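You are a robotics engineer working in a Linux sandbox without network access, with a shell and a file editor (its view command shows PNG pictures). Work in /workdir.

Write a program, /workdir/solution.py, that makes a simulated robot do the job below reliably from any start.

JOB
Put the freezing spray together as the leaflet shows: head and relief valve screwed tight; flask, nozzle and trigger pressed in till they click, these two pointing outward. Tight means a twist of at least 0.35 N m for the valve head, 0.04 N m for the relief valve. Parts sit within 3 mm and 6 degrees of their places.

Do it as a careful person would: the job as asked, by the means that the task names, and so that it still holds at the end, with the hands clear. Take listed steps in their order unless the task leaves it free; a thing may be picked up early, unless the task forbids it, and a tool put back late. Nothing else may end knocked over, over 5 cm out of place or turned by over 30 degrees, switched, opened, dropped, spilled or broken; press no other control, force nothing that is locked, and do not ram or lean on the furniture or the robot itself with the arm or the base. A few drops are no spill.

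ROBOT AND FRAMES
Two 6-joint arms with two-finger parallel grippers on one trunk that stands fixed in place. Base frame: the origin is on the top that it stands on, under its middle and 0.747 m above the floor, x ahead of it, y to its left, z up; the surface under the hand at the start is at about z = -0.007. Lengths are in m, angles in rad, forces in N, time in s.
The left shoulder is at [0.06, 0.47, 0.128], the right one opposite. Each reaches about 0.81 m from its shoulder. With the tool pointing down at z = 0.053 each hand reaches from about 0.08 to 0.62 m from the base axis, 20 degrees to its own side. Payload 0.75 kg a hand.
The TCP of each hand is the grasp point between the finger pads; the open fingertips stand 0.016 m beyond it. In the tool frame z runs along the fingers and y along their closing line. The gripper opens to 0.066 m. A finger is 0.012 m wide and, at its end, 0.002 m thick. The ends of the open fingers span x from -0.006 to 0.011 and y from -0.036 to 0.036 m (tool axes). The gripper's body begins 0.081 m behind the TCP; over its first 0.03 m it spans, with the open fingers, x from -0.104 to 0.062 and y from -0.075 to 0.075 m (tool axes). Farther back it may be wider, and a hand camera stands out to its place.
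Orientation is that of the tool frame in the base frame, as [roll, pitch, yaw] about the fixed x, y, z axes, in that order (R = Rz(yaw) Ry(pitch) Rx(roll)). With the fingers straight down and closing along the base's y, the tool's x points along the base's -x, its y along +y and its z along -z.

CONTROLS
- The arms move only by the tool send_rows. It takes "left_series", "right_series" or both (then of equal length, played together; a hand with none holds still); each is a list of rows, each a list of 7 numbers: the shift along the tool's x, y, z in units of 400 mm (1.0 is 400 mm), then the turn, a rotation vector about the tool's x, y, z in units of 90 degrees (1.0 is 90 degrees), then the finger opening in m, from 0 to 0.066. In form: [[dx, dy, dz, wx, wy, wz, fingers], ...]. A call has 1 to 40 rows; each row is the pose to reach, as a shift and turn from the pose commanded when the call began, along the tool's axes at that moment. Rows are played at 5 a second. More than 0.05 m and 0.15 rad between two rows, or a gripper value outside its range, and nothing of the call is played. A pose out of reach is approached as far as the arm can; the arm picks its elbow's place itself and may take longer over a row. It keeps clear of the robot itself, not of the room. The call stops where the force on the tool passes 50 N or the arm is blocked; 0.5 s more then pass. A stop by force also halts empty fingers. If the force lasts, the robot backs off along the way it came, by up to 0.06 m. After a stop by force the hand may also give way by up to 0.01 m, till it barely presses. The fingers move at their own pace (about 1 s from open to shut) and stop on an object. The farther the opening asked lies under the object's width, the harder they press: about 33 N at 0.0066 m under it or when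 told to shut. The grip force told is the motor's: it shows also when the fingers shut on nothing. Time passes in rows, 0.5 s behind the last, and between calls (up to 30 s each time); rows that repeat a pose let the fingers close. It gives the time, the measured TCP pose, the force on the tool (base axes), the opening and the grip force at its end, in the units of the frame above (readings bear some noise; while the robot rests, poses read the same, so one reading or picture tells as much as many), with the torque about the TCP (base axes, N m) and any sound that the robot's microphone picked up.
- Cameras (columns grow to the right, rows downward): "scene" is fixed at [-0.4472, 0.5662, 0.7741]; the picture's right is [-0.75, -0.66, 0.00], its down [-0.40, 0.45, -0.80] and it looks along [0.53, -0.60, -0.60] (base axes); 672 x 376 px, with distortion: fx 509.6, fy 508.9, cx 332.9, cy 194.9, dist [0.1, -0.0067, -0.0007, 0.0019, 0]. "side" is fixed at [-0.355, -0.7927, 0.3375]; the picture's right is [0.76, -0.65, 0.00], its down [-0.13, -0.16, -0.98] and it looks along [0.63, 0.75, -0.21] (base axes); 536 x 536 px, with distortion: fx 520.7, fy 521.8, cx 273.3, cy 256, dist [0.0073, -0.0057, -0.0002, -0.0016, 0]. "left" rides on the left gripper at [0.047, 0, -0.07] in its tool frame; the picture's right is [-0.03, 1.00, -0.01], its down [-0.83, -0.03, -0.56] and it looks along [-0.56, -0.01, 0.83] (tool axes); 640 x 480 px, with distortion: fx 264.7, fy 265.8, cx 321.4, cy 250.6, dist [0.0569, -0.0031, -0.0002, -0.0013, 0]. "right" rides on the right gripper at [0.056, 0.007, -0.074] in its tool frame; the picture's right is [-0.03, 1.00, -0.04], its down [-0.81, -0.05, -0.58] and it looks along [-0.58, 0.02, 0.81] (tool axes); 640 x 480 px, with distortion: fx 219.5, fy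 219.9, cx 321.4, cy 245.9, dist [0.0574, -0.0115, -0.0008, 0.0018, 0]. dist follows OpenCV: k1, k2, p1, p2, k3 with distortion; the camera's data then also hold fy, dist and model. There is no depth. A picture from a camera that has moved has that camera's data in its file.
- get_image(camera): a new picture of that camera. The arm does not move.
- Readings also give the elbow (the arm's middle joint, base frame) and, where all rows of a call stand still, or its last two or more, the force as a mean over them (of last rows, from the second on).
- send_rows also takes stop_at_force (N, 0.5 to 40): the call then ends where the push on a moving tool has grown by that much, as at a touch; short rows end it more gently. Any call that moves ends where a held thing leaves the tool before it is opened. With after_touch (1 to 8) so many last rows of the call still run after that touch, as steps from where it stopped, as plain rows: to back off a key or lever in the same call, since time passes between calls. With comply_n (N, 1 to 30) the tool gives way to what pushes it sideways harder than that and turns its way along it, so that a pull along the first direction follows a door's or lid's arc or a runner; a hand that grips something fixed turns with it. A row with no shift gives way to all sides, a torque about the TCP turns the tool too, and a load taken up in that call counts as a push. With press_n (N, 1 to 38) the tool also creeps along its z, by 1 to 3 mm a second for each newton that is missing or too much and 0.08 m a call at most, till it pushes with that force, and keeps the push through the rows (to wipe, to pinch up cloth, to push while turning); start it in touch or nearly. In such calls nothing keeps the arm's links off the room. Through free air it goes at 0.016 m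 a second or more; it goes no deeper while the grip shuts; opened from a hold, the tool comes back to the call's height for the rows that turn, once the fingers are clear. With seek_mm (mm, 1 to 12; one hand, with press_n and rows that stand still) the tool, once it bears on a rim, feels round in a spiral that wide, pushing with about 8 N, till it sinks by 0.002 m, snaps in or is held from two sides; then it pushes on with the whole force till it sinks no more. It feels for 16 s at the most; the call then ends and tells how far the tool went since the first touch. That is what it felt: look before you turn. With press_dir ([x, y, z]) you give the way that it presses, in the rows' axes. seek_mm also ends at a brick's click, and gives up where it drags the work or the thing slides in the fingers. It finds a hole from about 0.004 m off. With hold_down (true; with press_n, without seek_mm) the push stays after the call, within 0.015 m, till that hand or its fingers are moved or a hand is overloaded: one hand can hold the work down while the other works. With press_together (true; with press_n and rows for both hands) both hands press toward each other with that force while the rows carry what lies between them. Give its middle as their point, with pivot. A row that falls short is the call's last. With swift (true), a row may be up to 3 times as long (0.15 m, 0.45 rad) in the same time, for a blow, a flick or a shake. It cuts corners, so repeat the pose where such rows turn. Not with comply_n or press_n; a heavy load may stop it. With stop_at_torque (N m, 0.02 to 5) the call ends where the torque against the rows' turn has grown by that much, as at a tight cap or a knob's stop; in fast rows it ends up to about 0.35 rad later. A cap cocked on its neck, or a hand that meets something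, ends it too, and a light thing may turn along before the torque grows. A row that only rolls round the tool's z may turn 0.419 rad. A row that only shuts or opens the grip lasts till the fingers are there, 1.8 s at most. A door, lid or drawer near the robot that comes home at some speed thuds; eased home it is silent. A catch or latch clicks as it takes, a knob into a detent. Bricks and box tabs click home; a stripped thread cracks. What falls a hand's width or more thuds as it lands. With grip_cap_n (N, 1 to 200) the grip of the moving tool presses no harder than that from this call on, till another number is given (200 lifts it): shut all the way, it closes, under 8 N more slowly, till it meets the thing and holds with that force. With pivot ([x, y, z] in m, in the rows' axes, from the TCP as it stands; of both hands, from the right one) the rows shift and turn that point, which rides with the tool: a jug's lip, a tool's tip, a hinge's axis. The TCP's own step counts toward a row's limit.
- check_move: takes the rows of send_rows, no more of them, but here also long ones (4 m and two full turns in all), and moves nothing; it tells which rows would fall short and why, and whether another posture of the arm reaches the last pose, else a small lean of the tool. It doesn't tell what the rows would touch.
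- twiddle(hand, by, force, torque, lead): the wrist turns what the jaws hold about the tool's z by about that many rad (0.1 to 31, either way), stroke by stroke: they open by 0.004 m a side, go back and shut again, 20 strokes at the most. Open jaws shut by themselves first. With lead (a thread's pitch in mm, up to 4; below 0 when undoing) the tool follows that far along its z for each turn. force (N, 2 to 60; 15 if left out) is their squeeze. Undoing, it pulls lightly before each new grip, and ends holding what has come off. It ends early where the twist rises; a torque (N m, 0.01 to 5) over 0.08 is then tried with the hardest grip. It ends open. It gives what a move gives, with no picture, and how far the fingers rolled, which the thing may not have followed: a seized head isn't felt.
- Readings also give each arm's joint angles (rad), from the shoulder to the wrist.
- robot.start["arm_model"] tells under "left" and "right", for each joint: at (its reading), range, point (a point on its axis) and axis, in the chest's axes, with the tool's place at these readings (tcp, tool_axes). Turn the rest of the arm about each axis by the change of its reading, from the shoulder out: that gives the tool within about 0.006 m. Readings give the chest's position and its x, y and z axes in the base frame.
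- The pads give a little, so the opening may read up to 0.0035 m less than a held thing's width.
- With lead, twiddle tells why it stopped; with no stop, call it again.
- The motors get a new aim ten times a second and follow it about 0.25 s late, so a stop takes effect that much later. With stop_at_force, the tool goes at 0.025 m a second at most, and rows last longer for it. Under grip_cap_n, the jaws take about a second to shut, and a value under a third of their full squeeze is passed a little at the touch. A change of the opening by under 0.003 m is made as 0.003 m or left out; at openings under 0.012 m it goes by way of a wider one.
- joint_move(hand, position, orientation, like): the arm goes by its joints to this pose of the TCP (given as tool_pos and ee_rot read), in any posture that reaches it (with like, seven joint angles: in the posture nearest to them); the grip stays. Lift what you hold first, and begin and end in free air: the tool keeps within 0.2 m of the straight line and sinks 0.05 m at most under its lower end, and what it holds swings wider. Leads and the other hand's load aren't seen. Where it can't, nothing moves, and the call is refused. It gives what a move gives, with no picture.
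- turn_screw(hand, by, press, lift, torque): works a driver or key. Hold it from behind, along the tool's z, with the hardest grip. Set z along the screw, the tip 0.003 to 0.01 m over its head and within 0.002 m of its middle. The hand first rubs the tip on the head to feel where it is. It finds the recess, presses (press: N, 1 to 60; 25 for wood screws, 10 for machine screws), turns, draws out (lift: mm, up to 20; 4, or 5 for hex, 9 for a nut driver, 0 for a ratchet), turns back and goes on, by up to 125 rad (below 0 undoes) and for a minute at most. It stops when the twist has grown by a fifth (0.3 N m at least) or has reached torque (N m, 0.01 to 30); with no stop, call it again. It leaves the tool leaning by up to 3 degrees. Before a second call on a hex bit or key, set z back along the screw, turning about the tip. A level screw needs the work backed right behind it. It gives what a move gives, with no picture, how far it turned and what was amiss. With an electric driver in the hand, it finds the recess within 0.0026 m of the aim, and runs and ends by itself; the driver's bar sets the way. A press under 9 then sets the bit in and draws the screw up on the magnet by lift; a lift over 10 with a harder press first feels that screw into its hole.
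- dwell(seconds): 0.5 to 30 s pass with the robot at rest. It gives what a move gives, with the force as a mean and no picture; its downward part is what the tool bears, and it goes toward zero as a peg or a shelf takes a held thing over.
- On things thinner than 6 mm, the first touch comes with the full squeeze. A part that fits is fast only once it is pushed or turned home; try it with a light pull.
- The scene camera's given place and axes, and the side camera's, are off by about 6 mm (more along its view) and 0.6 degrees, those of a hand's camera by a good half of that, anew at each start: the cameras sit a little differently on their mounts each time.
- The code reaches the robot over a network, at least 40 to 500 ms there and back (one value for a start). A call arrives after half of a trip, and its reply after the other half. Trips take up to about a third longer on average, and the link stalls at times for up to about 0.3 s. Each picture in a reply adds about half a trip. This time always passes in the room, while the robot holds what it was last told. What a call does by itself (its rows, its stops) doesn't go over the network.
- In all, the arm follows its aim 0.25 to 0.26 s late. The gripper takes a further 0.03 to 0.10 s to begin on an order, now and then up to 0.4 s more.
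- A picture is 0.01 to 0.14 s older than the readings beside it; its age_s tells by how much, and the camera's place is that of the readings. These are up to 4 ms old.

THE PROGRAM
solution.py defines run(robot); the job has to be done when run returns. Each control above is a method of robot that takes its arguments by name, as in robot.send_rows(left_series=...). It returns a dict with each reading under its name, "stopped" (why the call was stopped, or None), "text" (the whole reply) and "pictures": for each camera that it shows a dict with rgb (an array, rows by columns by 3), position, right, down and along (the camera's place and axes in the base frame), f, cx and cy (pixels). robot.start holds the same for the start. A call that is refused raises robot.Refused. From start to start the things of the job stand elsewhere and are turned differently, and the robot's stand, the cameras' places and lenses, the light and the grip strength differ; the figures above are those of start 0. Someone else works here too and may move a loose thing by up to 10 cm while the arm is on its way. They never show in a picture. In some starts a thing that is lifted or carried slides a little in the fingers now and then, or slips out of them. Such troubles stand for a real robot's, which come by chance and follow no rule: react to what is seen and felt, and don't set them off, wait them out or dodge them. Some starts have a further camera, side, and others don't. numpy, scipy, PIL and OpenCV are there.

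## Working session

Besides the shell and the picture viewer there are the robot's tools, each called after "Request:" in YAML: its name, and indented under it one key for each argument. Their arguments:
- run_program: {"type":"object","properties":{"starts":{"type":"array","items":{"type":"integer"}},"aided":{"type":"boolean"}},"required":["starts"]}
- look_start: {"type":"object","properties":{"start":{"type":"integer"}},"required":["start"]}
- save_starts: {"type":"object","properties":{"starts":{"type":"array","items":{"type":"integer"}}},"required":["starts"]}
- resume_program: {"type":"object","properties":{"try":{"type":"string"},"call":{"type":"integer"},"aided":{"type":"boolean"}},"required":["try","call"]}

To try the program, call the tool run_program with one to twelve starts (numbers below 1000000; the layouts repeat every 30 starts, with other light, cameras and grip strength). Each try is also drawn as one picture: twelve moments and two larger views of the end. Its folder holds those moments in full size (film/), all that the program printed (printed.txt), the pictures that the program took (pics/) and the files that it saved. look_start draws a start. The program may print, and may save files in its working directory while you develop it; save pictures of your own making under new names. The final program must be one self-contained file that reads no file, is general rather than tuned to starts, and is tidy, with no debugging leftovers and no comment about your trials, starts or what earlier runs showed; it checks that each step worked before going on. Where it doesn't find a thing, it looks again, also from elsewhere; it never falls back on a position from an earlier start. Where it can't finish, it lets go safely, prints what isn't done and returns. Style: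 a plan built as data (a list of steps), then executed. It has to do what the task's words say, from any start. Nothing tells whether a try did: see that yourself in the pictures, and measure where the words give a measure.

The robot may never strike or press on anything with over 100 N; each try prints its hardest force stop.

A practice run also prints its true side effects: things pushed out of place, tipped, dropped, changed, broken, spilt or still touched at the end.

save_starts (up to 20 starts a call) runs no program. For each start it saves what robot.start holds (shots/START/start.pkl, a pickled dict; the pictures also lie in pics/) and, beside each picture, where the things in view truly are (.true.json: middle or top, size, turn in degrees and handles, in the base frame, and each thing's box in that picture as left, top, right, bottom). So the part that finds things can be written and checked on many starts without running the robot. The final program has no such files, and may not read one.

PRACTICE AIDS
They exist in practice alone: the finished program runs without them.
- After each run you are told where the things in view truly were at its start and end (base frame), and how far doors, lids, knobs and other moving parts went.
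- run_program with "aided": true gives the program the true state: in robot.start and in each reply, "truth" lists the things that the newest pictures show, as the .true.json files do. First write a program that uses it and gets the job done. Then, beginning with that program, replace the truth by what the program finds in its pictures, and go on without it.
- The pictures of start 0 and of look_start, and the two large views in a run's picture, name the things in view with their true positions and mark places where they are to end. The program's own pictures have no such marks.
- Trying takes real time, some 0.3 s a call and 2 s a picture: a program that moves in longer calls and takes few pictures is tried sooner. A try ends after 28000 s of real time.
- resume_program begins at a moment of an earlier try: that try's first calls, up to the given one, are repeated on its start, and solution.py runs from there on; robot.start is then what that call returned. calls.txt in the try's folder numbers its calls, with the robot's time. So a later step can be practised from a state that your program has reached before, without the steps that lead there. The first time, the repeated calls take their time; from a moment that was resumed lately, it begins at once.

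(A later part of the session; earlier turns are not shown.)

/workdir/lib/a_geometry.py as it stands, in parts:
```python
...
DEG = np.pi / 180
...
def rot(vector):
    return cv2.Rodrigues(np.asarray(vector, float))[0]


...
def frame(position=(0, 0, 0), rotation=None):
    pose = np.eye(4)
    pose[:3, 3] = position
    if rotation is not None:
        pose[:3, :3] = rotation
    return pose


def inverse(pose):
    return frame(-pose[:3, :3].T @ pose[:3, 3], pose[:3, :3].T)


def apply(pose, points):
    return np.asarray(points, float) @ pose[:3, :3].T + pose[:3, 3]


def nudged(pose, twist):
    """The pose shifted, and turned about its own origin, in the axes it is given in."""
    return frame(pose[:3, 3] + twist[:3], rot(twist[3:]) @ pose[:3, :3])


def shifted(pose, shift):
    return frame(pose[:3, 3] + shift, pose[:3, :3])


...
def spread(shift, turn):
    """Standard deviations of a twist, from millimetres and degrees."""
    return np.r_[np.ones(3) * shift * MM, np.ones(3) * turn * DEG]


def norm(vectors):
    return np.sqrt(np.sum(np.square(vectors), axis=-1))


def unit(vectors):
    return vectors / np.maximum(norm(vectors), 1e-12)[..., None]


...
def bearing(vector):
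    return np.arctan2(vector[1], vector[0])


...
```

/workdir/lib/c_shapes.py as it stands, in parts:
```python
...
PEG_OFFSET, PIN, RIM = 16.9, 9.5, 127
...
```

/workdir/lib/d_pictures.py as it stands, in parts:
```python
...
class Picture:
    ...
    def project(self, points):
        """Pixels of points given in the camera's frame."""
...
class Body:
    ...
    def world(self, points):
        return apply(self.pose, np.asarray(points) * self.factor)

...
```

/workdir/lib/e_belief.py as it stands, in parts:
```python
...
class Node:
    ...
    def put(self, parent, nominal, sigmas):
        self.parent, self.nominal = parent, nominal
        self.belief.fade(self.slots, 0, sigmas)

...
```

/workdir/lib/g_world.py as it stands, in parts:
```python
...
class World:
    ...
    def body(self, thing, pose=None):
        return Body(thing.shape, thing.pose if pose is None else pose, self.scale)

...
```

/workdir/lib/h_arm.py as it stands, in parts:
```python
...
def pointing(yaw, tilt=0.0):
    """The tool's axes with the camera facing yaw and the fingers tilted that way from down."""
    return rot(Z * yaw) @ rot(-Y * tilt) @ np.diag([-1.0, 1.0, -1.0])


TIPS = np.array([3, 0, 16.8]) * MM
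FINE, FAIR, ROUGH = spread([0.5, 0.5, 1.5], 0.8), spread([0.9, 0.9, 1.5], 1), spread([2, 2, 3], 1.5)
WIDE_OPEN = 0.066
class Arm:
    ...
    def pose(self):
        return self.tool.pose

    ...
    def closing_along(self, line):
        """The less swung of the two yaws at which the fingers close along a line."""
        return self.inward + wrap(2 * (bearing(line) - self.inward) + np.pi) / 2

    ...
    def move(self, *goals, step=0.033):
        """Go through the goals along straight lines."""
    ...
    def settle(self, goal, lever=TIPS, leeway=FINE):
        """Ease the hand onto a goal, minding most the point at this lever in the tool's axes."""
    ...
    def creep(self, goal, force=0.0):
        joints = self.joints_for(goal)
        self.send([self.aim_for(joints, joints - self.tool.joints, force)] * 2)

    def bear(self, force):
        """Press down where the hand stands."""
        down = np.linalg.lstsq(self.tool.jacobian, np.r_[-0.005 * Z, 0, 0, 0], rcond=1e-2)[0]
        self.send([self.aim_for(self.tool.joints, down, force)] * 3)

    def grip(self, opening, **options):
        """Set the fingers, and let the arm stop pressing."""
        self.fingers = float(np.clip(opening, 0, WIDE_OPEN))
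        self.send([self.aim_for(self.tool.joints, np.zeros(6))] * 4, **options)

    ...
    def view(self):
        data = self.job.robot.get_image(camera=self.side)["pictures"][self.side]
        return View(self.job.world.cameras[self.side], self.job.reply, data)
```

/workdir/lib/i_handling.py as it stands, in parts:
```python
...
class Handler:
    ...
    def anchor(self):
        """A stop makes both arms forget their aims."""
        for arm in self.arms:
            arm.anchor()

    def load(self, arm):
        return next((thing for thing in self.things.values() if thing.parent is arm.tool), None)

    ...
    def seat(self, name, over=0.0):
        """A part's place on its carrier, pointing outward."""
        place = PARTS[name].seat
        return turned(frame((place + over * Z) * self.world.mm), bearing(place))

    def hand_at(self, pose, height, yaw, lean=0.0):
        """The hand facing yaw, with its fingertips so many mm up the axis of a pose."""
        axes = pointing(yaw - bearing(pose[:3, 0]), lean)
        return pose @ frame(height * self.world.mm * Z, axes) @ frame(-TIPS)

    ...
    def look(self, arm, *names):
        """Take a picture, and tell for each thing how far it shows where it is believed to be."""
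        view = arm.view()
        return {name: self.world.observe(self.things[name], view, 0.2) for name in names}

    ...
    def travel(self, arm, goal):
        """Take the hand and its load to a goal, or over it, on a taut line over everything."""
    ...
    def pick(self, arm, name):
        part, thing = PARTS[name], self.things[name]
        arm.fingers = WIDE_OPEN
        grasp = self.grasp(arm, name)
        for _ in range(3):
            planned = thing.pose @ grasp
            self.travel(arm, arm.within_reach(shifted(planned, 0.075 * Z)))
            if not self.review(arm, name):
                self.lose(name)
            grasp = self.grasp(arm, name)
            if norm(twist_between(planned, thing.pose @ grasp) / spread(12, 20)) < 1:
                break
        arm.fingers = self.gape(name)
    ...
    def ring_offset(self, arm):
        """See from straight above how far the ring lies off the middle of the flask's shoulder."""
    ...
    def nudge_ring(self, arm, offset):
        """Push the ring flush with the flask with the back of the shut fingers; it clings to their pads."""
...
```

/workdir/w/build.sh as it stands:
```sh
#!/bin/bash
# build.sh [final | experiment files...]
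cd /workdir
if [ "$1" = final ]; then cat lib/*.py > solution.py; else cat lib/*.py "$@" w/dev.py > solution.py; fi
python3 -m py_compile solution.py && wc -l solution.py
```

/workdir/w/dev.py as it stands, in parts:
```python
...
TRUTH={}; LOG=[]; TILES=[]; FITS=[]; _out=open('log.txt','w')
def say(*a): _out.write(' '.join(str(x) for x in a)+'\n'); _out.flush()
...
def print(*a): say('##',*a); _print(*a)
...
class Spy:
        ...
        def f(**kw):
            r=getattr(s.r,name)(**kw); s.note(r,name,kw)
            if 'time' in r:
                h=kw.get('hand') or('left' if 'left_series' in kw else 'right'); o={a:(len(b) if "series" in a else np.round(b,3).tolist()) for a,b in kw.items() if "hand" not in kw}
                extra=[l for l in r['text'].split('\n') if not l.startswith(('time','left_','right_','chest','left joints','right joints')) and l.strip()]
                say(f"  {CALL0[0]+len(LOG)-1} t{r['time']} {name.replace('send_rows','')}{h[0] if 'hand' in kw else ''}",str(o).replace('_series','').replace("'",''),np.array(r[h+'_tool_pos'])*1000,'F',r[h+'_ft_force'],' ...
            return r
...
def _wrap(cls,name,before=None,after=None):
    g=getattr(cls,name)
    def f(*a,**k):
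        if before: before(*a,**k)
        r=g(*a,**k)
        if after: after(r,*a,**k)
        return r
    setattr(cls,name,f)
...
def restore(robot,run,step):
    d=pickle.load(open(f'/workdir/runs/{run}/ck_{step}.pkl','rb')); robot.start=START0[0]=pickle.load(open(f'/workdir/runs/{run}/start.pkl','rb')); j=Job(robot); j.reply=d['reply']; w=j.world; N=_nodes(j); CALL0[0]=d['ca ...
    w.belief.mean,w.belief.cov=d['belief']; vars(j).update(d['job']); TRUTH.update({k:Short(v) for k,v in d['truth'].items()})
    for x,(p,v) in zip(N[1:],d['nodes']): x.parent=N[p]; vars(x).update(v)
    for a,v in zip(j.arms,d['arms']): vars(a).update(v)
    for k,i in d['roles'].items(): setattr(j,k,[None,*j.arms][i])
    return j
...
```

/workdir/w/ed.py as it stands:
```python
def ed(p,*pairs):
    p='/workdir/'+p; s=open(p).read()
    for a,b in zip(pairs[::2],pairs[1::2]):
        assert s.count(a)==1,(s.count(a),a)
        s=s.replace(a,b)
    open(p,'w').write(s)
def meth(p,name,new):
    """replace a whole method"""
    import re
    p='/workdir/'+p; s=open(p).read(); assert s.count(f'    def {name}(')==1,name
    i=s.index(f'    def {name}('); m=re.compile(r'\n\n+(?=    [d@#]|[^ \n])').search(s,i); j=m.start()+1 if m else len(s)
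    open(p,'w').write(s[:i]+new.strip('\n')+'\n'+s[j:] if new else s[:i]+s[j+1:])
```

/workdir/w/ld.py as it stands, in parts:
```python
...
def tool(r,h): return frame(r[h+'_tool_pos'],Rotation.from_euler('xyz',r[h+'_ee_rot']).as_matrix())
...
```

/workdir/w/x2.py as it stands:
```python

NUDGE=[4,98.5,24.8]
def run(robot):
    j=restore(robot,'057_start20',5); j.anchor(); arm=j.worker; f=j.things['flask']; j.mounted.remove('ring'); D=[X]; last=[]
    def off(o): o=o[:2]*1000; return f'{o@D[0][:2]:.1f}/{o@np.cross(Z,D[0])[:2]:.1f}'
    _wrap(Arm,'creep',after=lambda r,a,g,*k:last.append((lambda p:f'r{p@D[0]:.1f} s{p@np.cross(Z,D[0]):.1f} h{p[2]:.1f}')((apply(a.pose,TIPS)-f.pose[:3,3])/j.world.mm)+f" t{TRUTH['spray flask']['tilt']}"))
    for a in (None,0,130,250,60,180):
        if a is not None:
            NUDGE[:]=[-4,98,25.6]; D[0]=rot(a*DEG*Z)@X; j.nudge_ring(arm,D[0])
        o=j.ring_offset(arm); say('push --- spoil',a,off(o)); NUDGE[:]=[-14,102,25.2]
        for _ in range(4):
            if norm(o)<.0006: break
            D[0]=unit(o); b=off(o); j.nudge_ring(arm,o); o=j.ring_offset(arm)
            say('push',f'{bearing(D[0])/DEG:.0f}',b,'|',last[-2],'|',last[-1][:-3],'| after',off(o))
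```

```bash
cd /workdir && grep -E "^(push|##)" runs/069_start20/log.txt | cut -c5-150 | head -100
```

```text
 --- spoil None 0.2/-1.0
 -81 1.1/-0.0 | r23.1 s1.4 h108.4 t2 | r30.6 s1.6 h101.9 | after 1.0/0.2
 -67 1.0/0.0 | r24.6 s3.8 h108.8 t1 | r28.8 s0.1 h104.6 | after 1.0/-0.3
 -83 1.1/-0.0 | r23.3 s0.4 h110.5 t2 | r28.0 s-0.3 h106.6 | after 1.1/0.2
 -75 1.2/0.0 | r24.9 s2.3 h108.0 t2 | r29.0 s1.0 h105.8 | after 1.0/0.0
 --- spoil 0 0.2/-1.2
 -80 1.2/0.0 | r23.8 s1.5 h110.5 t2 | r30.6 s0.2 h104.2 | after 1.3/0.1
 -77 1.3/0.0 | r25.2 s0.4 h105.7 t2 | r29.6 s0.1 h102.6 | after 1.2/-0.1
 -84 1.2/-0.0 | r24.8 s-0.6 h110.6 t1 | r27.0 s-1.5 h109.1 | after 1.3/0.2
 -76 1.3/0.0 | r25.1 s2.6 h108.6 t2 | r29.0 s2.3 h106.5 | after 1.3/-0.0
 --- spoil 130 -0.7/0.5
 -87 0.8/-0.0 | r24.0 s0.3 h109.2 t2 | r28.6 s0.4 h106.8 | after 1.3/0.1
 -80 1.3/0.0 | r24.5 s1.0 h109.5 t1 | r28.7 s0.6 h106.8 | after 1.3/0.1
 -78 1.3/-0.0 | r23.2 s2.4 h109.4 t2 | r28.2 s1.2 h106.4 | after 1.2/0.1
 -73 1.2/0.0 | r24.9 s2.1 h108.0 t2 | r28.9 s0.8 h106.0 | after 1.2/-0.0
 --- spoil 250 0.8/0.9
 -61 1.2/-0.0 | r26.5 s3.3 h108.4 t1 | r28.1 s2.8 h107.4 | after 1.4/-0.1
 -65 1.4/0.0 | r25.0 s2.1 h110.4 t1 | r31.4 s2.4 h101.8 | after 1.3/0.1
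 -62 1.3/-0.0 | r25.0 s3.4 h107.9 t2 | r29.4 s1.2 h103.6 | after 1.3/-0.1
 -65 1.3/0.0 | r24.7 s3.2 h110.6 t2 | r32.1 s4.7 h102.2 | after 1.5/0.1
 --- spoil 60 -1.0/-1.2
 -68 1.5/-0.0 | r24.3 s2.3 h108.7 t2 | r31.2 s1.9 h101.4 | after 1.4/0.1
 -62 1.4/-0.0 | r24.0 s3.5 h109.3 t2 | r28.3 s0.9 h106.4 | after 1.4/0.0
 -62 1.4/0.0 | r25.1 s1.4 h108.5 t2 | r28.4 s-0.4 h106.9 | after 1.4/-0.0
 -62 1.4/-0.0 | r24.9 s1.7 h106.6 t3 | r30.2 s-1.1 h104.1 | after 1.4/0.1
 --- spoil 180 -1.2/1.4
 -50 1.8/0.0 | r25.1 s1.4 h105.4 t2 | r30.6 s1.3 h102.8 | after 1.7/-0.1
 -53 1.7/-0.0 | r24.1 s2.6 h111.3 t3 | r28.6 s-2.0 h108.7 | after 1.8/0.2
 -48 1.8/0.0 | r26.6 s2.0 h104.3 t1 | r30.2 s1.5 h102.4 | after 1.6/0.0
 -47 1.6/-0.0 | r24.8 s1.9 h112.5 t4 | r28.5 s-0.9 h110.6 | after 1.3/-0.6
95 calls, 1115 s, cpu 50 s
```

```bash
cd /workdir; python3 - <<'E'
import sys; sys.path.insert(0,'w')
from ed import *
ed('w/x2.py','NUDGE[:]=[-14,102,25.2]','NUDGE[:]=[10,99.5,25]','NUDGE[:]=[-4,98,25.6]','NUDGE[:]=[10,95.5,24.8]','range(4)','range(3)')
E
w/build.sh w/x2.py
```

```text
2163 solution.py
```

Request:
resume_program:
  try: "057_start20"
  call: 201
  aided: true

```text
start 20: the program ran to its end; ended at 710 s after 323 calls; force stops 0; side effects: none; picture: runs/070_start20/film.png
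truly, at the start (base frame, m): spray foot middle [0.151, 0.09, 0.009], turned -74.0 degrees; insulating sleeve middle [0.256, 0.244, 0.033], turned -58.0 degrees; seal ring middle [0.054, -0.108, 0.014]; dip tube middle [0.126, -0.127, 0.059], turned 130.0 degrees; spray flask middle [0.157, 0.282, 0.058], turned -93.0 degrees; valve head middle [0.032, 0.334, 0.02], turned -54.0 degrees; relief valve middle [0.047, -0.191, 0.019], turned -69.0 degrees; spray nozzle middle [0.058, -0.258, 0.043], turned -88.0 degrees; spray trigger middle [0.131, -0.254, 0.039], turned 90.0 degrees; leaflet middle [0.364, -0.048, 0.138], turned -89.0 degrees; drying beads tub middle [0.557, -0.581, 0.042], turned -92.0 degrees; spray parts stand middle [0.089, -0.177, 0.047], turned -88.0 degrees
truly, at the end (base frame, m): spray foot middle [0.122, 0.0, 0.009], turned -34.0 degrees; insulating sleeve middle [0.122, 0.0, 0.058], turned -117.0 degrees; seal ring middle [0.122, -0.001, 0.108]; dip tube middle [0.126, -0.127, 0.059], turned 130.0 degrees; spray flask middle [0.122, 0.0, 0.066], turned -95.0 degrees; valve head middle [0.032, 0.334, 0.02], turned -54.0 degrees; relief valve middle [0.047, -0.191, 0.019], turned -69.0 degrees; spray nozzle middle [0.058, -0.258, 0.043], turned -88.0 degrees; spray trigger middle [0.131, -0.254, 0.039], turned 90.0 degrees; leaflet middle [0.364, -0.048, 0.138], turned -89.0 degrees; spray parts stand middle [0.089, -0.177, 0.047], turned -88.0 degrees
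324 calls, 676 s, cpu 23 s
```

```bash
cd /workdir && grep -E "^(push|##)" runs/070_start20/log.txt | cut -c5-150 | head -100
```

```text
 --- spoil None 0.2/-1.1
 -79 1.1/-0.0 | r24.6 s0.1 h99.8 t0 | r30.7 s-0.2 h98.5 | after 1.0/0.1
 -73 1.0/-0.0 | r22.9 s0.8 h100.8 t1 | r29.3 s0.3 h99.4 | after 1.0/0.3
 -57 1.1/0.0 | r24.5 s-0.2 h100.4 t0 | r30.1 s-1.7 h99.0 | after 0.7/0.4
 --- spoil 0 0.6/-0.5
 -41 0.8/-0.0 | r24.6 s-0.4 h100.0 t0 | r29.5 s-1.0 h98.3 | after 1.2/0.5
 -20 1.3/0.0 | r24.3 s-0.2 h99.4 t0 | r28.2 s-0.4 h99.2 | after 0.7/-0.4
 -51 0.8/-0.0 | r24.6 s0.1 h100.4 t0 | r29.9 s-1.5 h98.0 | after 1.1/0.4
 --- spoil 130 -1.3/-0.5
 -29 1.4/-0.0 | r24.3 s-0.3 h101.4 t0 | r29.6 s0.3 h99.6 | after 1.2/-0.4
 -45 1.3/-0.0 | r24.9 s-0.2 h99.6 t0 | r29.5 s0.2 h99.4 | after 1.6/0.5
 -29 1.7/-0.0 | r24.6 s-0.1 h101.0 t0 | r29.6 s-0.7 h98.7 | after 1.6/-0.0
 --- spoil 250 0.3/1.3
 -32 1.3/0.0 | r24.7 s0.1 h99.3 t0 | r29.6 s-1.5 h99.1 | after 1.2/-0.1
 -36 1.2/0.0 | r24.9 s0.2 h99.9 t0 | r29.6 s-0.4 h97.5 | after 1.1/-0.1
 -44 1.1/-0.0 | r24.3 s0.4 h100.5 t0 | r29.7 s-0.8 h99.6 | after 0.5/0.6
 --- spoil 60 0.0/-1.0
 -28 1.0/0.0 | r24.9 s1.4 h100.9 t0 | r30.0 s-0.3 h97.9 | after 0.7/0.4
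 2 0.8/0.0 | r24.0 s0.6 h102.4 t0 | r29.6 s-0.5 h101.3 | after 0.1/-0.4
 --- spoil 180 -0.1/0.5
24 calls, 676 s, cpu 23 s
```

```bash
cd /workdir; cat > w/x2.py <<'E'

def roff():
    o=np.array(TRUTH['valve head']['centre'][:2])*.63+.37*np.array(TRUTH['spray flask']['centre'][:2]); c=np.array(TRUTH['seal ring']['corners'])[:,:2]-o; s=np.linalg.lstsq(np.c_[2*c,np.ones(4)],(c**2).sum(1),rcond=None)[0]
    return f"cc{s[:2]*1000} mid{(TRUTH['seal ring']['centre'][:2]-o)*1000} o{o*1000} "+' '.join(f'{norm(p)*1000:.1f}@{bearing(p)/DEG:.0f}' for p in c)
def run(robot):
    j=restore(robot,'057_start20',9); j.anchor(); j.holder.bear(6); arm=j.worker; f=j.things['flask']; ring=j.things['ring']
    def see():
        for swing in (0,.9):
            yaw=bearing(f.pose[:3,3]-arm.tool.shoulder)-arm.sign*swing; arm.fingers=WIDE_OPEN
            j.travel(arm,frame([*f.pose[:2,3],.09],pointing(yaw,0))@frame(.115*X))
            ring.put(f,j.seat('ring'),spread([2,2,.5],[.5,.5,0])); m=j.look(arm,*j.mounted); say('ro see',(ring.pose-f.pose@j.seat('ring'))[:2,3]*1000,m['ring'])
        ring.put(f,j.seat('ring'),spread([2,2,.5],[.5,.5,0])); m=j.look(j.holder,*j.mounted); say('ro holder',(ring.pose-f.pose@j.seat('ring'))[:2,3]*1000,m['ring'],roff())
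    say('ro',roff()); out=rot(-120*DEG*Z)@X; yaw=arm.closing_along(out)
    ring.put(f,j.seat('ring'),spread([2,2,.5],[.5,.5,0])); m=j.look(j.holder,*j.mounted); say('ro holder',(ring.pose-f.pose@j.seat('ring'))[:2,3]*1000,m['ring'],roff())
    def beside(radius,height): return j.hand_at(nudged(shifted(f.pose,(radius*out+height*Z)*j.world.mm),np.r_[0,0,0,30*DEG*np.cross(Z,out)]),0,yaw)
    for h in (103,104.5):
        j.travel(arm,beside(60,160)); j.look(arm,*j.mounted); arm.grip(0); arm.move(beside(32,h+2),step=.012); j.look(arm,*j.mounted); arm.settle(beside(30,h),leeway=spread(1,2))
        for r in (27,26,25,24):
            arm.creep(beside(r,h)); p=(apply(arm.pose,TIPS)-f.pose[:3,3])/j.world.mm; say('ro',f'r{p@out:.1f} h{p[2]:.1f}',roff())
        arm.creep(beside(31,h)); say('ro out',roff()); arm.move(beside(60,160),step=.012); arm.grip(WIDE_OPEN); say('ro up',roff())
        ring.put(f,j.seat('ring'),spread([2,2,.5],[.5,.5,0])); m=j.look(j.holder,*j.mounted); say('ro holder',(ring.pose-f.pose@j.seat('ring'))[:2,3]*1000,m['ring'])
E
w/build.sh w/x2.py
```

```text
2170 solution.py
```

Request:
resume_program:
  try: "057_start20"
  call: 378
  aided: true

```text
start 20: the program ran to its end; ended at 581 s after 35 calls; force stops 0; side effects: w cryo grip is still touched; picture: runs/071_start20/film.png
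truly, at the start (base frame, m): spray foot middle [0.151, 0.09, 0.009], turned -74.0 degrees; insulating sleeve middle [0.256, 0.244, 0.033], turned -58.0 degrees; seal ring middle [0.054, -0.108, 0.014]; dip tube middle [0.126, -0.127, 0.059], turned 130.0 degrees; spray flask middle [0.157, 0.282, 0.058], turned -93.0 degrees; valve head middle [0.032, 0.334, 0.02], turned -54.0 degrees; relief valve middle [0.047, -0.191, 0.019], turned -69.0 degrees; spray nozzle middle [0.058, -0.258, 0.043], turned -88.0 degrees; spray trigger middle [0.131, -0.254, 0.039], turned 90.0 degrees; leaflet middle [0.364, -0.048, 0.138], turned -89.0 degrees; drying beads tub middle [0.557, -0.581, 0.042], turned -92.0 degrees; spray parts stand middle [0.089, -0.177, 0.047], turned -88.0 degrees
truly, at the end (base frame, m): spray foot middle [0.123, 0.0, 0.008], turned -42.0 degrees; insulating sleeve middle [0.123, 0.0, 0.055], turned -117.0 degrees; seal ring middle [0.121, -0.003, 0.106]; dip tube middle [0.123, 0.0, 0.087], turned 106.0 degrees; spray flask middle [0.123, 0.0, 0.064], turned -103.0 degrees; valve head middle [0.123, 0.0, 0.132], turned 70.0 degrees; relief valve middle [0.047, -0.191, 0.019], turned -69.0 degrees; spray nozzle middle [0.058, -0.259, 0.043], turned -88.0 degrees; spray trigger middle [0.13, -0.255, 0.039], turned 90.0 degrees; spray parts stand middle [0.089, -0.177, 0.047], turned -88.0 degrees; leaflet middle [0.364, -0.048, 0.138], turned -89.0 degrees
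36 calls, 267 s, cpu 6 s
```

```bash
cd /workdir && grep -E "^(ro |##)" runs/071_start20/log.txt | cut -c3-150 | head -40;  python3 - <<'E'
import cv2,glob,numpy as np
P=sorted(glob.glob('/workdir/runs/071_start20/pics/*left.png')); print([p[-14:] for p in P])
cv2.imwrite('/workdir/w/a.png',np.hstack([cv2.imread(p)[::-1,::-1][180:480,110:530] for p in (P[-3],P[-1])]))
E
```

```text
 cc[-1.3 -2.7] mid[-2. -2.] o[122.  -1.] 19.9@18 19.4@102 24.0@-163 24.3@-81
 holder [ 0. -0.] 0.0 cc[-1.3 -2.7] mid[-2. -2.] o[122.  -1.] 19.9@18 19.4@102 24.0@-163 24.3@-81
 r26.7 h104.8 cc[-1.7 -2.4] mid[-2. -2.] o[122.  -1.] 19.9@18 19.4@102 24.0@180 24.2@-97
 r26.0 h105.1 cc[-1.7 -3.5] mid[-1.  -2.6] o[122.   -0.4] 19.7@16 18.8@102 24.0@-178 25.8@-97
 r25.7 h105.0 cc[-1.7 -3. ] mid[-1.  -2.6] o[122.   -0.4] 19.7@16 18.8@102 24.0@-178 24.8@-97
 r25.0 h104.0 cc[-1.8 -3.3] mid[-1. -3.] o[122.   0.] 19.6@15 18.4@103 24.0@180 25.2@-97
 out cc[-1.3 -3.7] mid[-2. -3.] o[122.   0.] 19.6@15 18.4@103 24.4@-161 25.3@-81
 up cc[-1.5 -3.3] mid[-2. -3.] o[122.   0.] 19.6@15 18.4@103 24.4@-161 24.3@-81
 holder [-0. -0.] 0.0
 r27.3 h105.2 cc[-1.5 -3.3] mid[-2. -3.] o[122.   0.] 19.6@15 18.4@103 24.4@-161 24.3@-81
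 r26.5 h106.0 cc[-1.8 -3.4] mid[-2. -3.] o[122.   0.] 19.6@15 18.4@103 25.8@-144 24.3@-81
 r25.9 h104.5 cc[-1.5 -3.3] mid[-2. -3.] o[122.   0.] 19.6@15 18.4@103 24.4@-161 24.3@-81
 r24.6 h105.3 cc[-2.5 -2.8] mid[-2. -3.] o[123.   0.] 18.7@16 19.6@105 25.0@-164 24.2@-83
 out cc[-1.5 -3.3] mid[-1. -3.] o[122.   0.] 19.6@15 18.4@103 24.4@-161 24.3@-81
 up cc[-2.5 -3.3] mid[-2. -3.] o[123.   0.] 18.7@16 18.7@106 25.3@-162 24.2@-83
 holder [-0.  0.] 0.0
 36 calls, 267 s, cpu 6 s
['s/426_left.png', 's/442_left.png', 's/459_left.png']
```

View /workdir/w/a.png

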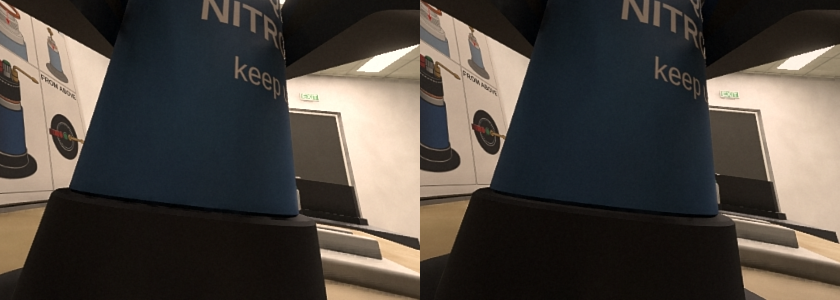

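```bash
cd /workdir; python3 - <<'E'
import sys; sys.path.insert(0,'w')
from ed import *
meth('lib/i_handling.py','nudge_ring','''    def nudge_ring(self, arm, offset):
        """Lay one finger against the shoulder's edge, leaning so far over it as the ring is to go."""
        flask, out = self.things["flask"], unit(offset)
        lean = np.r_[0, 0, 0, NUDGE[0] * DEG * np.cross(out, Z)]

        def beside(radius, height):
            tip = shifted(flask.pose, (radius * out + height * Z) * self.world.mm)
            between = shifted(nudged(tip, lean), -rot(lean[3:]) @ out * WIDE_OPEN / 2)
            return self.hand_at(between, 0, arm.closing_along(out))

        self.travel(arm, beside(31, RIM + 26))
        self.look(arm, *self.mounted)
        arm.move(beside(29, 110), step=0.01)
        self.look(arm, *self.mounted)
        arm.settle(beside(29, NUDGE[1]), leeway=spread(1, 2))
        for radius in np.arange(26, 22, -0.5):
            arm.creep(beside(radius, NUDGE[1]))
            if (apply(arm.pose, TIPS) - apply(beside(NUDGE[2], NUDGE[1]), TIPS)) @ out < 0:
                break
        arm.creep(beside(30, NUDGE[1]))
        arm.move(beside(31, RIM + 26), step=0.012)
''')
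E
cat > w/x2.py <<'E'

NUDGE=[4,98.5,24.8]
def run(robot):
    j=restore(robot,'057_start20',5); j.anchor(); arm=j.worker; f=j.things['flask']; j.mounted.remove('ring'); D=[X]; last=[]
    def off(o): o=o[:2]*1000; return f'{o@D[0][:2]:.1f}/{o@np.cross(Z,D[0])[:2]:.1f}'
    _wrap(Arm,'creep',after=lambda r,a,g,*k:last.append((lambda p:f'r{p@D[0]:.1f} s{p@np.cross(Z,D[0]):.1f} h{p[2]:.1f}')((apply(a.pose,TIPS+.033*Y*np.sign(a.pose[:3,1]@D[0]))-f.pose[:3,3])/j.world.mm)+f" t{TRUTH['spray flask']['tilt']}"))
    for a in (None,0,130,250):
        if a is not None:
            D[0]=out=rot(a*DEG*Z)@X
            def beside(radius,height): return j.hand_at(nudged(shifted(f.pose,(radius*out+height*Z)*j.world.mm),np.r_[0,0,0,18*DEG*np.cross(Z,out)]),0,arm.closing_along(out))
            j.travel(arm,beside(29,RIM+14)); arm.grip(0); arm.move(beside(29,108),step=.01); j.look(arm,*j.mounted); arm.settle(beside(26,104.6)); arm.settle(beside(22.5,104.6),leeway=FAIR); arm.creep(beside(29,105)); arm.move(beside(31,RIM+14),step=.012)
        o=j.ring_offset(arm); say('push --- spoil',a,off(o)); NUDGE[:]=[17,97.5,25.2]
        for _ in range(2):
            if norm(o)<.0005: break
            D[0]=unit(o); b=off(o); j.nudge_ring(arm,o); o=j.ring_offset(arm)
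            say('push',f'{bearing(D[0])/DEG:.0f}',b,'|',last[-2],'|',last[-1],'| after',off(o))
E
w/build.sh w/x2.py
```

```text
2165 solution.py
```

Request:
resume_program:
  try: "057_start20"
  call: 201
  aided: true

```text
start 20: the program ran to its end; ended at 565 s after 203 calls; force stops 0; side effects: none; picture: runs/072_start20/film.png
truly, at the start (base frame, m): spray foot middle [0.151, 0.09, 0.009], turned -74.0 degrees; insulating sleeve middle [0.256, 0.244, 0.033], turned -58.0 degrees; seal ring middle [0.054, -0.108, 0.014]; dip tube middle [0.126, -0.127, 0.059], turned 130.0 degrees; spray flask middle [0.157, 0.282, 0.058], turned -93.0 degrees; valve head middle [0.032, 0.334, 0.02], turned -54.0 degrees; relief valve middle [0.047, -0.191, 0.019], turned -69.0 degrees; spray nozzle middle [0.058, -0.258, 0.043], turned -88.0 degrees; spray trigger middle [0.131, -0.254, 0.039], turned 90.0 degrees; leaflet middle [0.364, -0.048, 0.138], turned -89.0 degrees; drying beads tub middle [0.557, -0.581, 0.042], turned -92.0 degrees; spray parts stand middle [0.089, -0.177, 0.047], turned -88.0 degrees
truly, at the end (base frame, m): spray foot middle [0.123, 0.0, 0.009], turned -33.0 degrees; insulating sleeve middle [0.122, 0.0, 0.058], turned -116.0 degrees; seal ring middle [0.121, -0.001, 0.108]; dip tube middle [0.126, -0.127, 0.059], turned 130.0 degrees; spray flask middle [0.123, 0.0, 0.066], turned -94.0 degrees; valve head middle [0.032, 0.334, 0.02], turned -54.0 degrees; relief valve middle [0.047, -0.191, 0.019], turned -69.0 degrees; spray nozzle middle [0.058, -0.258, 0.043], turned -88.0 degrees; spray trigger middle [0.131, -0.254, 0.039], turned 90.0 degrees; leaflet middle [0.364, -0.048, 0.138], turned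 -89.0 degrees; spray parts stand middle [0.089, -0.177, 0.047], turned -88.0 degrees
204 calls, 515 s, cpu 16 s
```

```bash
cd /workdir && grep -E "^(push|##)" runs/072_start20/log.txt | cut -c5-150 | head -100
```

```text
 --- spoil None 0.2/-1.1
 -79 1.1/-0.0 | r25.0 s0.5 h97.0 t0 | r30.2 s0.3 h93.7 t0 | after 1.4/0.9
 -46 1.7/-0.0 | r25.1 s2.5 h98.2 t0 | r30.1 s1.1 h94.6 t0 | after 1.6/-0.1
 --- spoil 0 -0.8/0.4
 151 0.9/0.0 | r24.4 s1.4 h99.0 t1 | r30.2 s2.2 h98.5 t0 | after 0.6/-0.0
 150 0.6/0.0 | r25.3 s1.7 h98.0 t0 | r30.7 s1.3 h98.8 t0 | after -0.5/0.9
 --- spoil 130 -0.9/0.7
 -88 1.2/-0.0 | r23.9 s-0.4 h97.9 t1 | r28.2 s0.6 h94.2 t0 | after 1.1/-0.0
 -90 1.1/0.0 | r25.2 s-0.1 h98.9 t0 | r29.8 s-0.8 h94.5 t0 | after 1.2/-0.0
 --- spoil 250 1.5/0.4
 -93 1.5/-0.0 | r24.8 s-1.0 h98.6 t0 | r30.7 s-0.3 h97.2 t0 | after 0.3/-0.6
 -156 0.7/-0.0 | r25.1 s-1.5 h98.8 t0 | r29.8 s0.0 h96.0 t0 | after 1.4/0.4
04 calls, 515 s, cpu 16 s
```

```bash
cd /workdir && export OMP_NUM_THREADS=1 OPENBLAS_NUM_THREADS=1; python3 - <<'E'
import pickle,numpy as np,glob
np.set_printoptions(precision=2,suppress=True,linewidth=200)
A=[]
for run in '057_start20 057_start22 043_start22 043_start29 043_start6 042_start1 038_start0 067_start17'.split():
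    L=pickle.load(open(f'runs/{run}/log.pkl','rb')); R=[]
    for r in L:
        T={t['name']:t for t in r.get('truth',[])}
        if 'time' not in r or not all(n in T for n in('spray flask','valve head')): continue
        f,h=T['spray flask'],T['valve head']
        if not(np.hypot(*(np.subtract(h['centre'],f['centre'])[:2]))<.006 and h['centre'][2]<.145): continue
        dz=(h['centre'][2]+np.sum(h['foot_top_z'])-f['centre'][2]-np.sum(f['foot_top_z']))/3*1000
        R.append([h['yaw']-f['yaw'],dz,r['right_ft_force'][2],r['right_gripper_force'],h['tilt']-f['tilt']])
    R=np.array(R); R[:,0]=np.degrees(np.unwrap(np.radians(R[:,0]))); R[:,0]-=R[:,0].min(); R=R[R[:,0]<700]
    R[:,1]-=R[:,0]/180; R[:,1]-=np.mean(R[abs(R[:,2])<4,1]); A.append(R)
A=np.vstack(A)
for lo,hi in((-30,-6),(-6,-2),(-2,2),(2,6),(6,10),(10,15),(15,22),(22,60)):
    c=A[(A[:,2]>=lo)&(A[:,2]<hi)]; print(lo,hi,len(c),c[:,1].mean().round(2),(c[:,1].std()/np.sqrt(len(c))).round(2),abs(c[:,4]).mean().round(2))
E
```

```text
-30 -6 249 0.06 0.02 0.0
-6 -2 246 0.01 0.02 0.0
-2 2 519 -0.01 0.01 0.0
2 6 414 0.02 0.01 0.0
6 10 375 0.03 0.01 0.0
10 15 167 0.0 0.02 0.04
15 22 83 -0.02 0.02 0.0
22 60 20 0.03 0.05 0.0
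```

```bash
cd /workdir; cat > w/x2.py <<'E'

NUDGE=[17,97.5,24.8]
def run(robot):
    j=restore(robot,'057_start20',5); j.anchor(); arm=j.worker; f=j.things['flask']; j.mounted.remove('ring'); D=[X]; P=[]
    def shot(a):
        v=a.view(); c=v.picture.project(apply(inverse(v.camera.pose),j.world.body(f).world(107*Z)+.006*D[0])); p=(apply(a.pose,TIPS+.033*Y*np.sign(a.pose[:3,1]@D[0]))-f.pose[:3,3])/j.world.mm
        im=cv2.resize(cv2.getRectSubPix(v.picture.rgb[...,::-1].clip(0,255).astype(np.uint8),(130,130),tuple(map(float,c))),(330,330),interpolation=cv2.INTER_CUBIC); im=(255*(im/255)**.6).astype(np.uint8)
        cv2.putText(im,f'r{p@D[0]:.1f} h{p[2]:.1f}',(3,14),0,.5,(0,255,255),1); P.append(im)
    _wrap(Arm,'creep',after=lambda r,a,g,*k:shot(a)); rows=[]
    o=j.ring_offset(arm)
    for _ in range(2):
        P.clear(); D[0]=unit(o); j.nudge_ring(arm,o); o=j.ring_offset(arm); rows.append(np.hstack([P[0],P[-2],P[-1]]))
    cv2.imwrite('/workdir/w/a.png',np.vstack(rows))
E
w/build.sh w/x2.py
```

```text
2162 solution.py
```

Request:
resume_program:
  try: "057_start20"
  call: 201
  aided: true

```text
start 20: the program ran to its end; ended at 340 s after 47 calls; force stops 0; side effects: none; picture: runs/073_start20/film.png
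truly, at the start (base frame, m): spray foot middle [0.151, 0.09, 0.009], turned -74.0 degrees; insulating sleeve middle [0.256, 0.244, 0.033], turned -58.0 degrees; seal ring middle [0.054, -0.108, 0.014]; dip tube middle [0.126, -0.127, 0.059], turned 130.0 degrees; spray flask middle [0.157, 0.282, 0.058], turned -93.0 degrees; valve head middle [0.032, 0.334, 0.02], turned -54.0 degrees; relief valve middle [0.047, -0.191, 0.019], turned -69.0 degrees; spray nozzle middle [0.058, -0.258, 0.043], turned -88.0 degrees; spray trigger middle [0.131, -0.254, 0.039], turned 90.0 degrees; leaflet middle [0.364, -0.048, 0.138], turned -89.0 degrees; drying beads tub middle [0.557, -0.581, 0.042], turned -92.0 degrees; spray parts stand middle [0.089, -0.177, 0.047], turned -88.0 degrees
truly, at the end (base frame, m): spray foot middle [0.123, 0.001, 0.009], turned -34.0 degrees; insulating sleeve middle [0.122, 0.0, 0.058], turned -117.0 degrees; seal ring middle [0.124, -0.001, 0.108]; dip tube middle [0.126, -0.127, 0.059], turned 130.0 degrees; spray flask middle [0.123, 0.001, 0.066], turned -95.0 degrees; valve head middle [0.032, 0.334, 0.02], turned -54.0 degrees; relief valve middle [0.047, -0.191, 0.019], turned -69.0 degrees; spray nozzle middle [0.058, -0.258, 0.043], turned -88.0 degrees; spray trigger middle [0.131, -0.254, 0.039], turned 90.0 degrees; leaflet middle [0.364, -0.048, 0.138], turned -89.0 degrees; spray parts stand middle [0.089, -0.177, 0.047], turned -88.0 degrees
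48 calls, 114 s, cpu 4 s
```

```bash
cd /workdir && grep -E "^(centre|##)" runs/073_start20/log.txt | cut -c1-150
```

```text
centre [ 0.2 -1.1] true [-0.  -1.5]
centre [ 0.2 -0.5] true [ 1.  -1.5]
centre [ 0.5 -0.8] true [ 0.8 -1.6]
## 48 calls, 114 s, cpu 4 s
```

View /workdir/w/a.png

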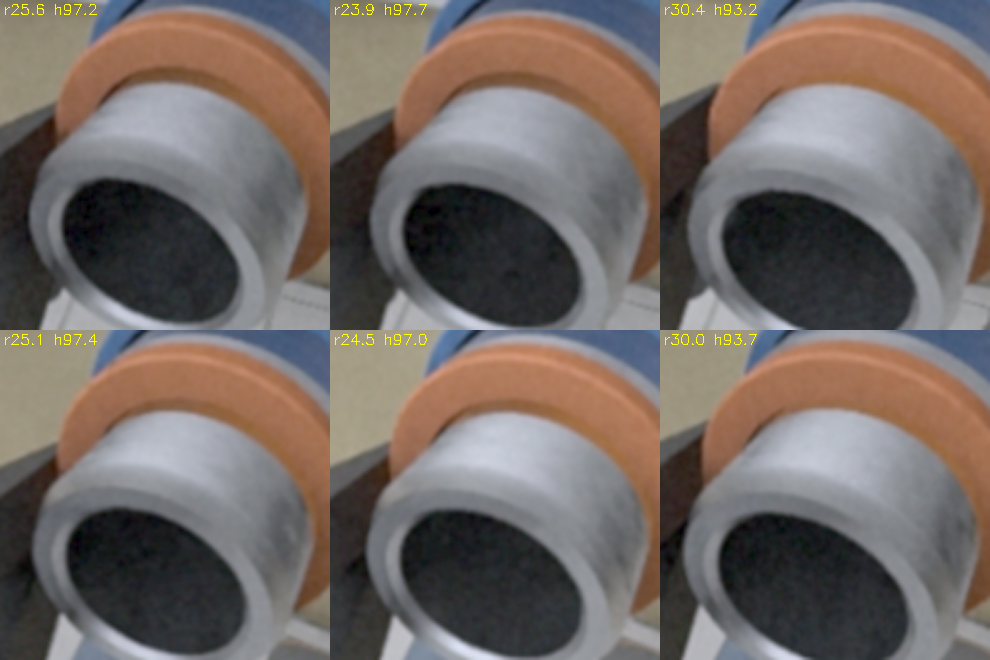

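```bash
cd /workdir; python3 - <<'E'
import sys; sys.path.insert(0,'w')
from ed import *
meth('lib/i_handling.py','nudge_ring','''    def nudge_ring(self, arm, offset):
        """Push the ring past the middle, by as much as it springs back.

        The back of the shut fingers does it, to which the ring does not cling.
        """
        flask, out = self.things["flask"], unit(offset)

        def beside(radius, height):
            at = shifted(flask.pose, (radius * out + height * Z) * self.world.mm)
            return self.hand_at(nudged(at, np.r_[0, 0, 0, 18 * DEG * np.cross(Z, out)]), 0,
                                arm.closing_along(out))

        self.travel(arm, beside(29, RIM + 14))
        self.look(arm, *self.mounted)
        arm.grip(0)
        arm.move(beside(29, 108), step=0.01)
        self.look(arm, *self.mounted)
        for radius in (27, NUDGE[0]):
            arm.settle(beside(radius, NUDGE[1]), leeway=spread(0.65, 2))
        arm.creep(beside(29, 106))
        arm.move(beside(31, RIM + 14), step=0.012)
''')
E
cat > w/x2.py <<'E'

NUDGE=[23.2,104.8]
def run(robot):
    j=restore(robot,'057_start20',5); j.anchor(); arm=j.worker; f=j.things['flask']; j.mounted.remove('ring'); D=[X]; last=[]
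    def off(o): o=o[:2]*1000; return f'{o@D[0][:2]:.1f}/{o@np.cross(Z,D[0])[:2]:.1f}'
    def note(r,a,*k,**kw):
        p=(apply(a.pose,TIPS)-f.pose[:3,3])/j.world.mm
        if norm(p[:2])<25.5 and p[2]<112: last.append(f"{p@D[0]:.1f},{p@np.cross(Z,D[0]):.0f},{p[2]-100:.1f}"+'t'*TRUTH['spray flask']['tilt'])
    _wrap(Arm,'send',after=note); o=j.ring_offset(arm)
    for n in range(12):
        D[0]=unit(o) if norm(o)>.0006 else rot(n*2.4*Z)@X; last.clear()
        b=off(o); j.nudge_ring(arm,D[0]); o=j.ring_offset(arm); say('push',f'{bearing(D[0])/DEG:.0f}',b,'->',off(o),'|',*last)
E
w/build.sh w/x2.py
```

```text
2161 solution.py
```

Request:
resume_program:
  try: "057_start20"
  call: 201
  aided: true

```text
start 20: the program ran to its end; ended at 567 s after 214 calls; force stops 0; side effects: none; picture: runs/074_start20/film.png
truly, at the start (base frame, m): spray foot middle [0.151, 0.09, 0.009], turned -74.0 degrees; insulating sleeve middle [0.256, 0.244, 0.033], turned -58.0 degrees; seal ring middle [0.054, -0.108, 0.014]; dip tube middle [0.126, -0.127, 0.059], turned 130.0 degrees; spray flask middle [0.157, 0.282, 0.058], turned -93.0 degrees; valve head middle [0.032, 0.334, 0.02], turned -54.0 degrees; relief valve middle [0.047, -0.191, 0.019], turned -69.0 degrees; spray nozzle middle [0.058, -0.258, 0.043], turned -88.0 degrees; spray trigger middle [0.131, -0.254, 0.039], turned 90.0 degrees; leaflet middle [0.364, -0.048, 0.138], turned -89.0 degrees; drying beads tub middle [0.557, -0.581, 0.042], turned -92.0 degrees; spray parts stand middle [0.089, -0.177, 0.047], turned -88.0 degrees
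truly, at the end (base frame, m): spray foot middle [0.128, 0.013, 0.009], turned -30.0 degrees; insulating sleeve middle [0.127, 0.013, 0.058], turned -114.0 degrees; seal ring middle [0.128, 0.015, 0.108]; dip tube middle [0.126, -0.127, 0.059], turned 130.0 degrees; spray flask middle [0.128, 0.013, 0.066], turned -91.0 degrees; valve head middle [0.032, 0.334, 0.02], turned -54.0 degrees; relief valve middle [0.047, -0.191, 0.019], turned -69.0 degrees; spray nozzle middle [0.058, -0.258, 0.043], turned -88.0 degrees; spray trigger middle [0.131, -0.254, 0.039], turned 90.0 degrees; leaflet middle [0.364, -0.048, 0.138], turned -89.0 degrees; spray parts stand middle [0.089, -0.177, 0.047], turned -88.0 degrees
215 calls, 523 s, cpu 17 s
```

```bash
cd /workdir && grep -E "^(push|##)" runs/074_start20/log.txt | cut -c5-170
```

```text
 -78 1.1/0.0 -> 1.3/0.1 | 23.9,-0,5.1 22.9,0,5.1
 -72 1.3/-0.0 -> 1.1/0.7 | 21.7,0,6.3 23.0,1,5.4 23.4,1,4.9 23.1,0,5.0
 -37 1.3/-0.0 -> 1.5/-0.0 | 24.2,-0,4.9 23.8,0,5.0
 -37 1.5/0.0 -> 1.5/-0.1 | 24.5,-1,4.4 24.5,-1,4.4 23.1,-0,5.4 23.2,0,5.1
 -41 1.5/-0.0 -> 1.4/-0.0 | 25.4,-1,4.7 25.5,-1,4.7 24.3,0,5.0 24.3,1,5.1 23.9,1,4.9 23.9,0,4.7 23.8,0,4.8
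 -42 1.4/-0.0 -> 0.9/-0.1 | 25.3,-1,5.4 25.2,1,5.5 23.8,1,5.0 23.7,1,5.2 23.6,1,4.8 23.6,1,4.8 23.6,0,5.0
 -48 0.9/-0.0 -> 1.1/0.4 | 23.4,-1,4.9
 -26 1.1/0.0 -> 1.3/-0.0 | 23.4,0,5.1
 -27 1.3/-0.0 -> -0.6/-0.2 | 24.0,-1,4.7 23.7,-0,5.0
 173 0.6/0.0 -> -0.7/-1.2 | 24.3,0,4.7 24.2,0,4.7 23.4,1,5.5 23.6,1,5.3 23.6,1,5.2
 51 1.4/-0.0 -> 1.6/-0.3 |
 39 1.6/0.0 -> 7.9/4.5 |
15 calls, 523 s, cpu 17 s
```

```bash
cd /workdir && python3 - <<'E'
import pickle,numpy as np
L=pickle.load(open('runs/074_start20/log.pkl','rb')); last=None
for i,r in enumerate(L):
    T={t['name']:t for t in r.get('truth',[])}
    if 'spray flask' in T:
        f=T['spray flask']; s=(round(f['centre'][0]*1000),round(f['centre'][1]*1000),f['tilt'])
        if s!=last: print(i+201,s,end=' '); last=s
E
echo; awk '/^push/{n++} n==10' runs/074_start20/log.txt | cut -c1-130 | head -34
```

```text
201 (123, 0, 0) 294 (122, 0, 0) 295 (123, 0, 0) 308 (122, 0, 0) 319 (122, 1, 0) 320 (122, 0, 0) 353 (123, 0, 0) 363 (123, 2, 2) 365 (123, 5, 3) 366 (125, 11, 8) 367 (126, 11, 8) 368 (125, 12, 8) 370 (124, 12, 7) 374 (123, 5, 2) 375 (124, 10, 5) 377 (124, 11, 5) 378 (123, 12, 6) 380 (123, 11, 5) 381 (122, 12, 5) 383 (124, 15, 7) 384 (120, -4, 9) 385 (124, 6, 0) 391 (127, 12, 5) 393 (127, 12, 4) 394 (128, 16, 7) 395 (129, 16, 7) 398 (131, 16, 8) 400 (131, 17, 7) 402 (128, 13, 3) 403 (129, 14, 4) 404 (129, 15, 4) 405 (130, 16, 4) 410 (130, 17, 4) 411 (133, 19, 6) 412 (128, 13, 0) 
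push 173 0.6/0.0 -> -0.7/-1.2 | 24.3,0,4.7 24.2,0,4.7 23.4,1,5.5 23.6,1,5.3 23.6,1,5.2
  360 t500.3  {right: 14} [139.6  -9.7 160.4] F [0.2, 4.1, 5.1] T [0.19, 0.05, -0.05] op65.5 g0.1
    fit 160r foot sup0.90 seen0.46 len356 m1.1 [ 1.1  0.   0.5 -0.1 -0.1 -0. ]
    fit 160r flask sup0.75 seen0.63 len418 m1.1 [ 0.2  0.1  0.4  0.   0.2 -0. ]
    fit 160r sleeve sup0.83 seen0.48 len312 m1.1 [ 0.  -0.1  0.3  0.  -0.2  0.2]
  362 t502.3  {right: 4} [140.1  -9.2 160.2] F [2.1, 11.6, 5.2] T [-0.47, 0.02, 0.06] op0.0 g23.6
  363 t504.2  {right: 6} [142.4   1.7 148.4] F [-0.7, -10.9, 19.8] T [-0.7, 0.0, 0.07] op0.0 g24.6
    fit 163r foot sup0.88 seen0.47 len381 m1.3 [-0.3  0.   0.5 -0.2  0.1 -0. ]
    fit 163r flask sup0.39 seen0.32 len247 m1.3 [-0.1 -0.1  0.3  0.1 -0.1 -0. ]
    fit 163r sleeve sup0.65 seen0.45 len312 m3.5 [-0.   0.7 -0.2 -0.5  0.1  0. ]
  365 t506.2  {right: 4} [142.9   5.4 149.4] F [-4.3, -26.5, 15.1] T [-0.16, -0.11, 0.06] op0.0 g24.0
  366 t507.2  {right: 2} [146.2  16.5 151.9] F [-5.8, -28.1, 14.3] T [0.37, -0.21, -0.1] op0.0 g24.3
  367 t508.3  {right: 2} [147.7  16.7 151.7] F [-3.6, -29.2, 16.9] T [0.18, -0.03, 0.0] op0.0 g24.2
  368 t509.3  {right: 2} [145.8  17.4 152.1] F [-5.8, -30.1, 17.5] T [0.37, -0.3, -0.07] op0.0 g23.5
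  369 t510.4  {right: 2} [145.7  17.1 151.9] F [-3.0, -28.7, 18.9] T [0.41, -0.06, -0.08] op0.0 g23.8
  370 t511.4  {right: 2} [144.8  17.  151.8] F [1.0, -5.1, 28.1] T [-0.43, -0.08, 0.02] op0.0 g24.5
  371 t512.5  {right: 2} [144.7  17.  151.8] F [-2.8, -25.3, 21.0] T [-0.03, -0.17, -0.01] op0.0 g23.9
  372 t513.5  {right: 2} [144.8  17.3 151.8] F [3.2, 1.5, 30.6] T [-0.65, -0.04, 0.08] op0.0 g24.3
  373 t514.6  {right: 2} [144.8  17.3 151.7] F [5.1, 8.0, 33.8] T [-0.49, -0.07, 0.1] op0.0 g24.3
  374 t516.1  {right: 4} [141.9   5.1 148.6] F [8.1, 12.9, 24.1] T [-0.62, 0.16, 0.11] op0.0 g24.3
  375 t517.1  {right: 2} [143.7  13.6 150.8] F [-0.8, -20.4, 20.6] T [0.2, -0.25, -0.03] op0.0 g23.9
  376 t518.2  {right: 2} [143.5  13.9 150.8] F [-1.6, -27.1, 20.8] T [-0.25, 0.04, 0.03] op0.0 g24.1
  377 t519.3  {right: 2} [143.6  14.5 150.9] F [-2.8, -29.8, 18.7] T [-0.18, -0.2, -0.03] op0.0 g24.5
  378 t520.4  {right: 2} [142.7  15.1 151.1] F [-3.2, -31.8, 18.8] T [0.33, -0.31, -0.07] op0.0 g23.9
  379 t521.4  {right: 2} [143.4  15.8 151. ] F [-1.3, -23.9, 22.7] T [0.21, -0.13, -0.02] op0.0 g24.6
  380 t522.5  {right: 2} [142.1  14.7 150.6] F [-3.3, -33.0, 18.7] T [0.37, -0.31, -0.08] op0.0 g23.9
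  381 t523.5  {right: 2} [142.1  14.7 150.5] F [-4.1, -32.0, 19.0] T [0.32, -0.33, -0.11] op0.0 g24.3
  382 t524.7  {right: 2} [142.   14.7 150.4] F [-3.6, -32.0, 17.7] T [0.36, -0.28, -0.13] op0.0 g23.8
  383 t525.8  {right: 2} [143.5  19.1 151.5] F [-3.8, -30.0, 17.1] T [0.19, -0.01, -0.02] op0.0 g24.2
  384 t527.4  {right: 5} [134.5  -7.2 155.3] F [7.1, 27.4, 8.5] T [-0.28, 0.17, 0.03] op0.0 g24.2
  385 t528.9  {right: 4} [127.3 -10.1 160.5] F [2.5, 8.7, -3.8] T [0.43, -0.18, -0.09] op66.1 g0.1
  386 t532.4  {right: 14} [120.2  41.4 152.5] F [-1.4, -18.9, -3.3] T [-0.37, 0.16, 0.07] op66.1 g0.0
    fit 186r flask sup0.85 seen0.77 len710 m4.5 [ 1.   5.7 -1.1 -0.  -0.1 -0.1]
    fit 186r sleeve sup0.66 seen0.26 len310 m1.2 [ 0.2  0.2 -0.8 -0.   0.   0.1]
```

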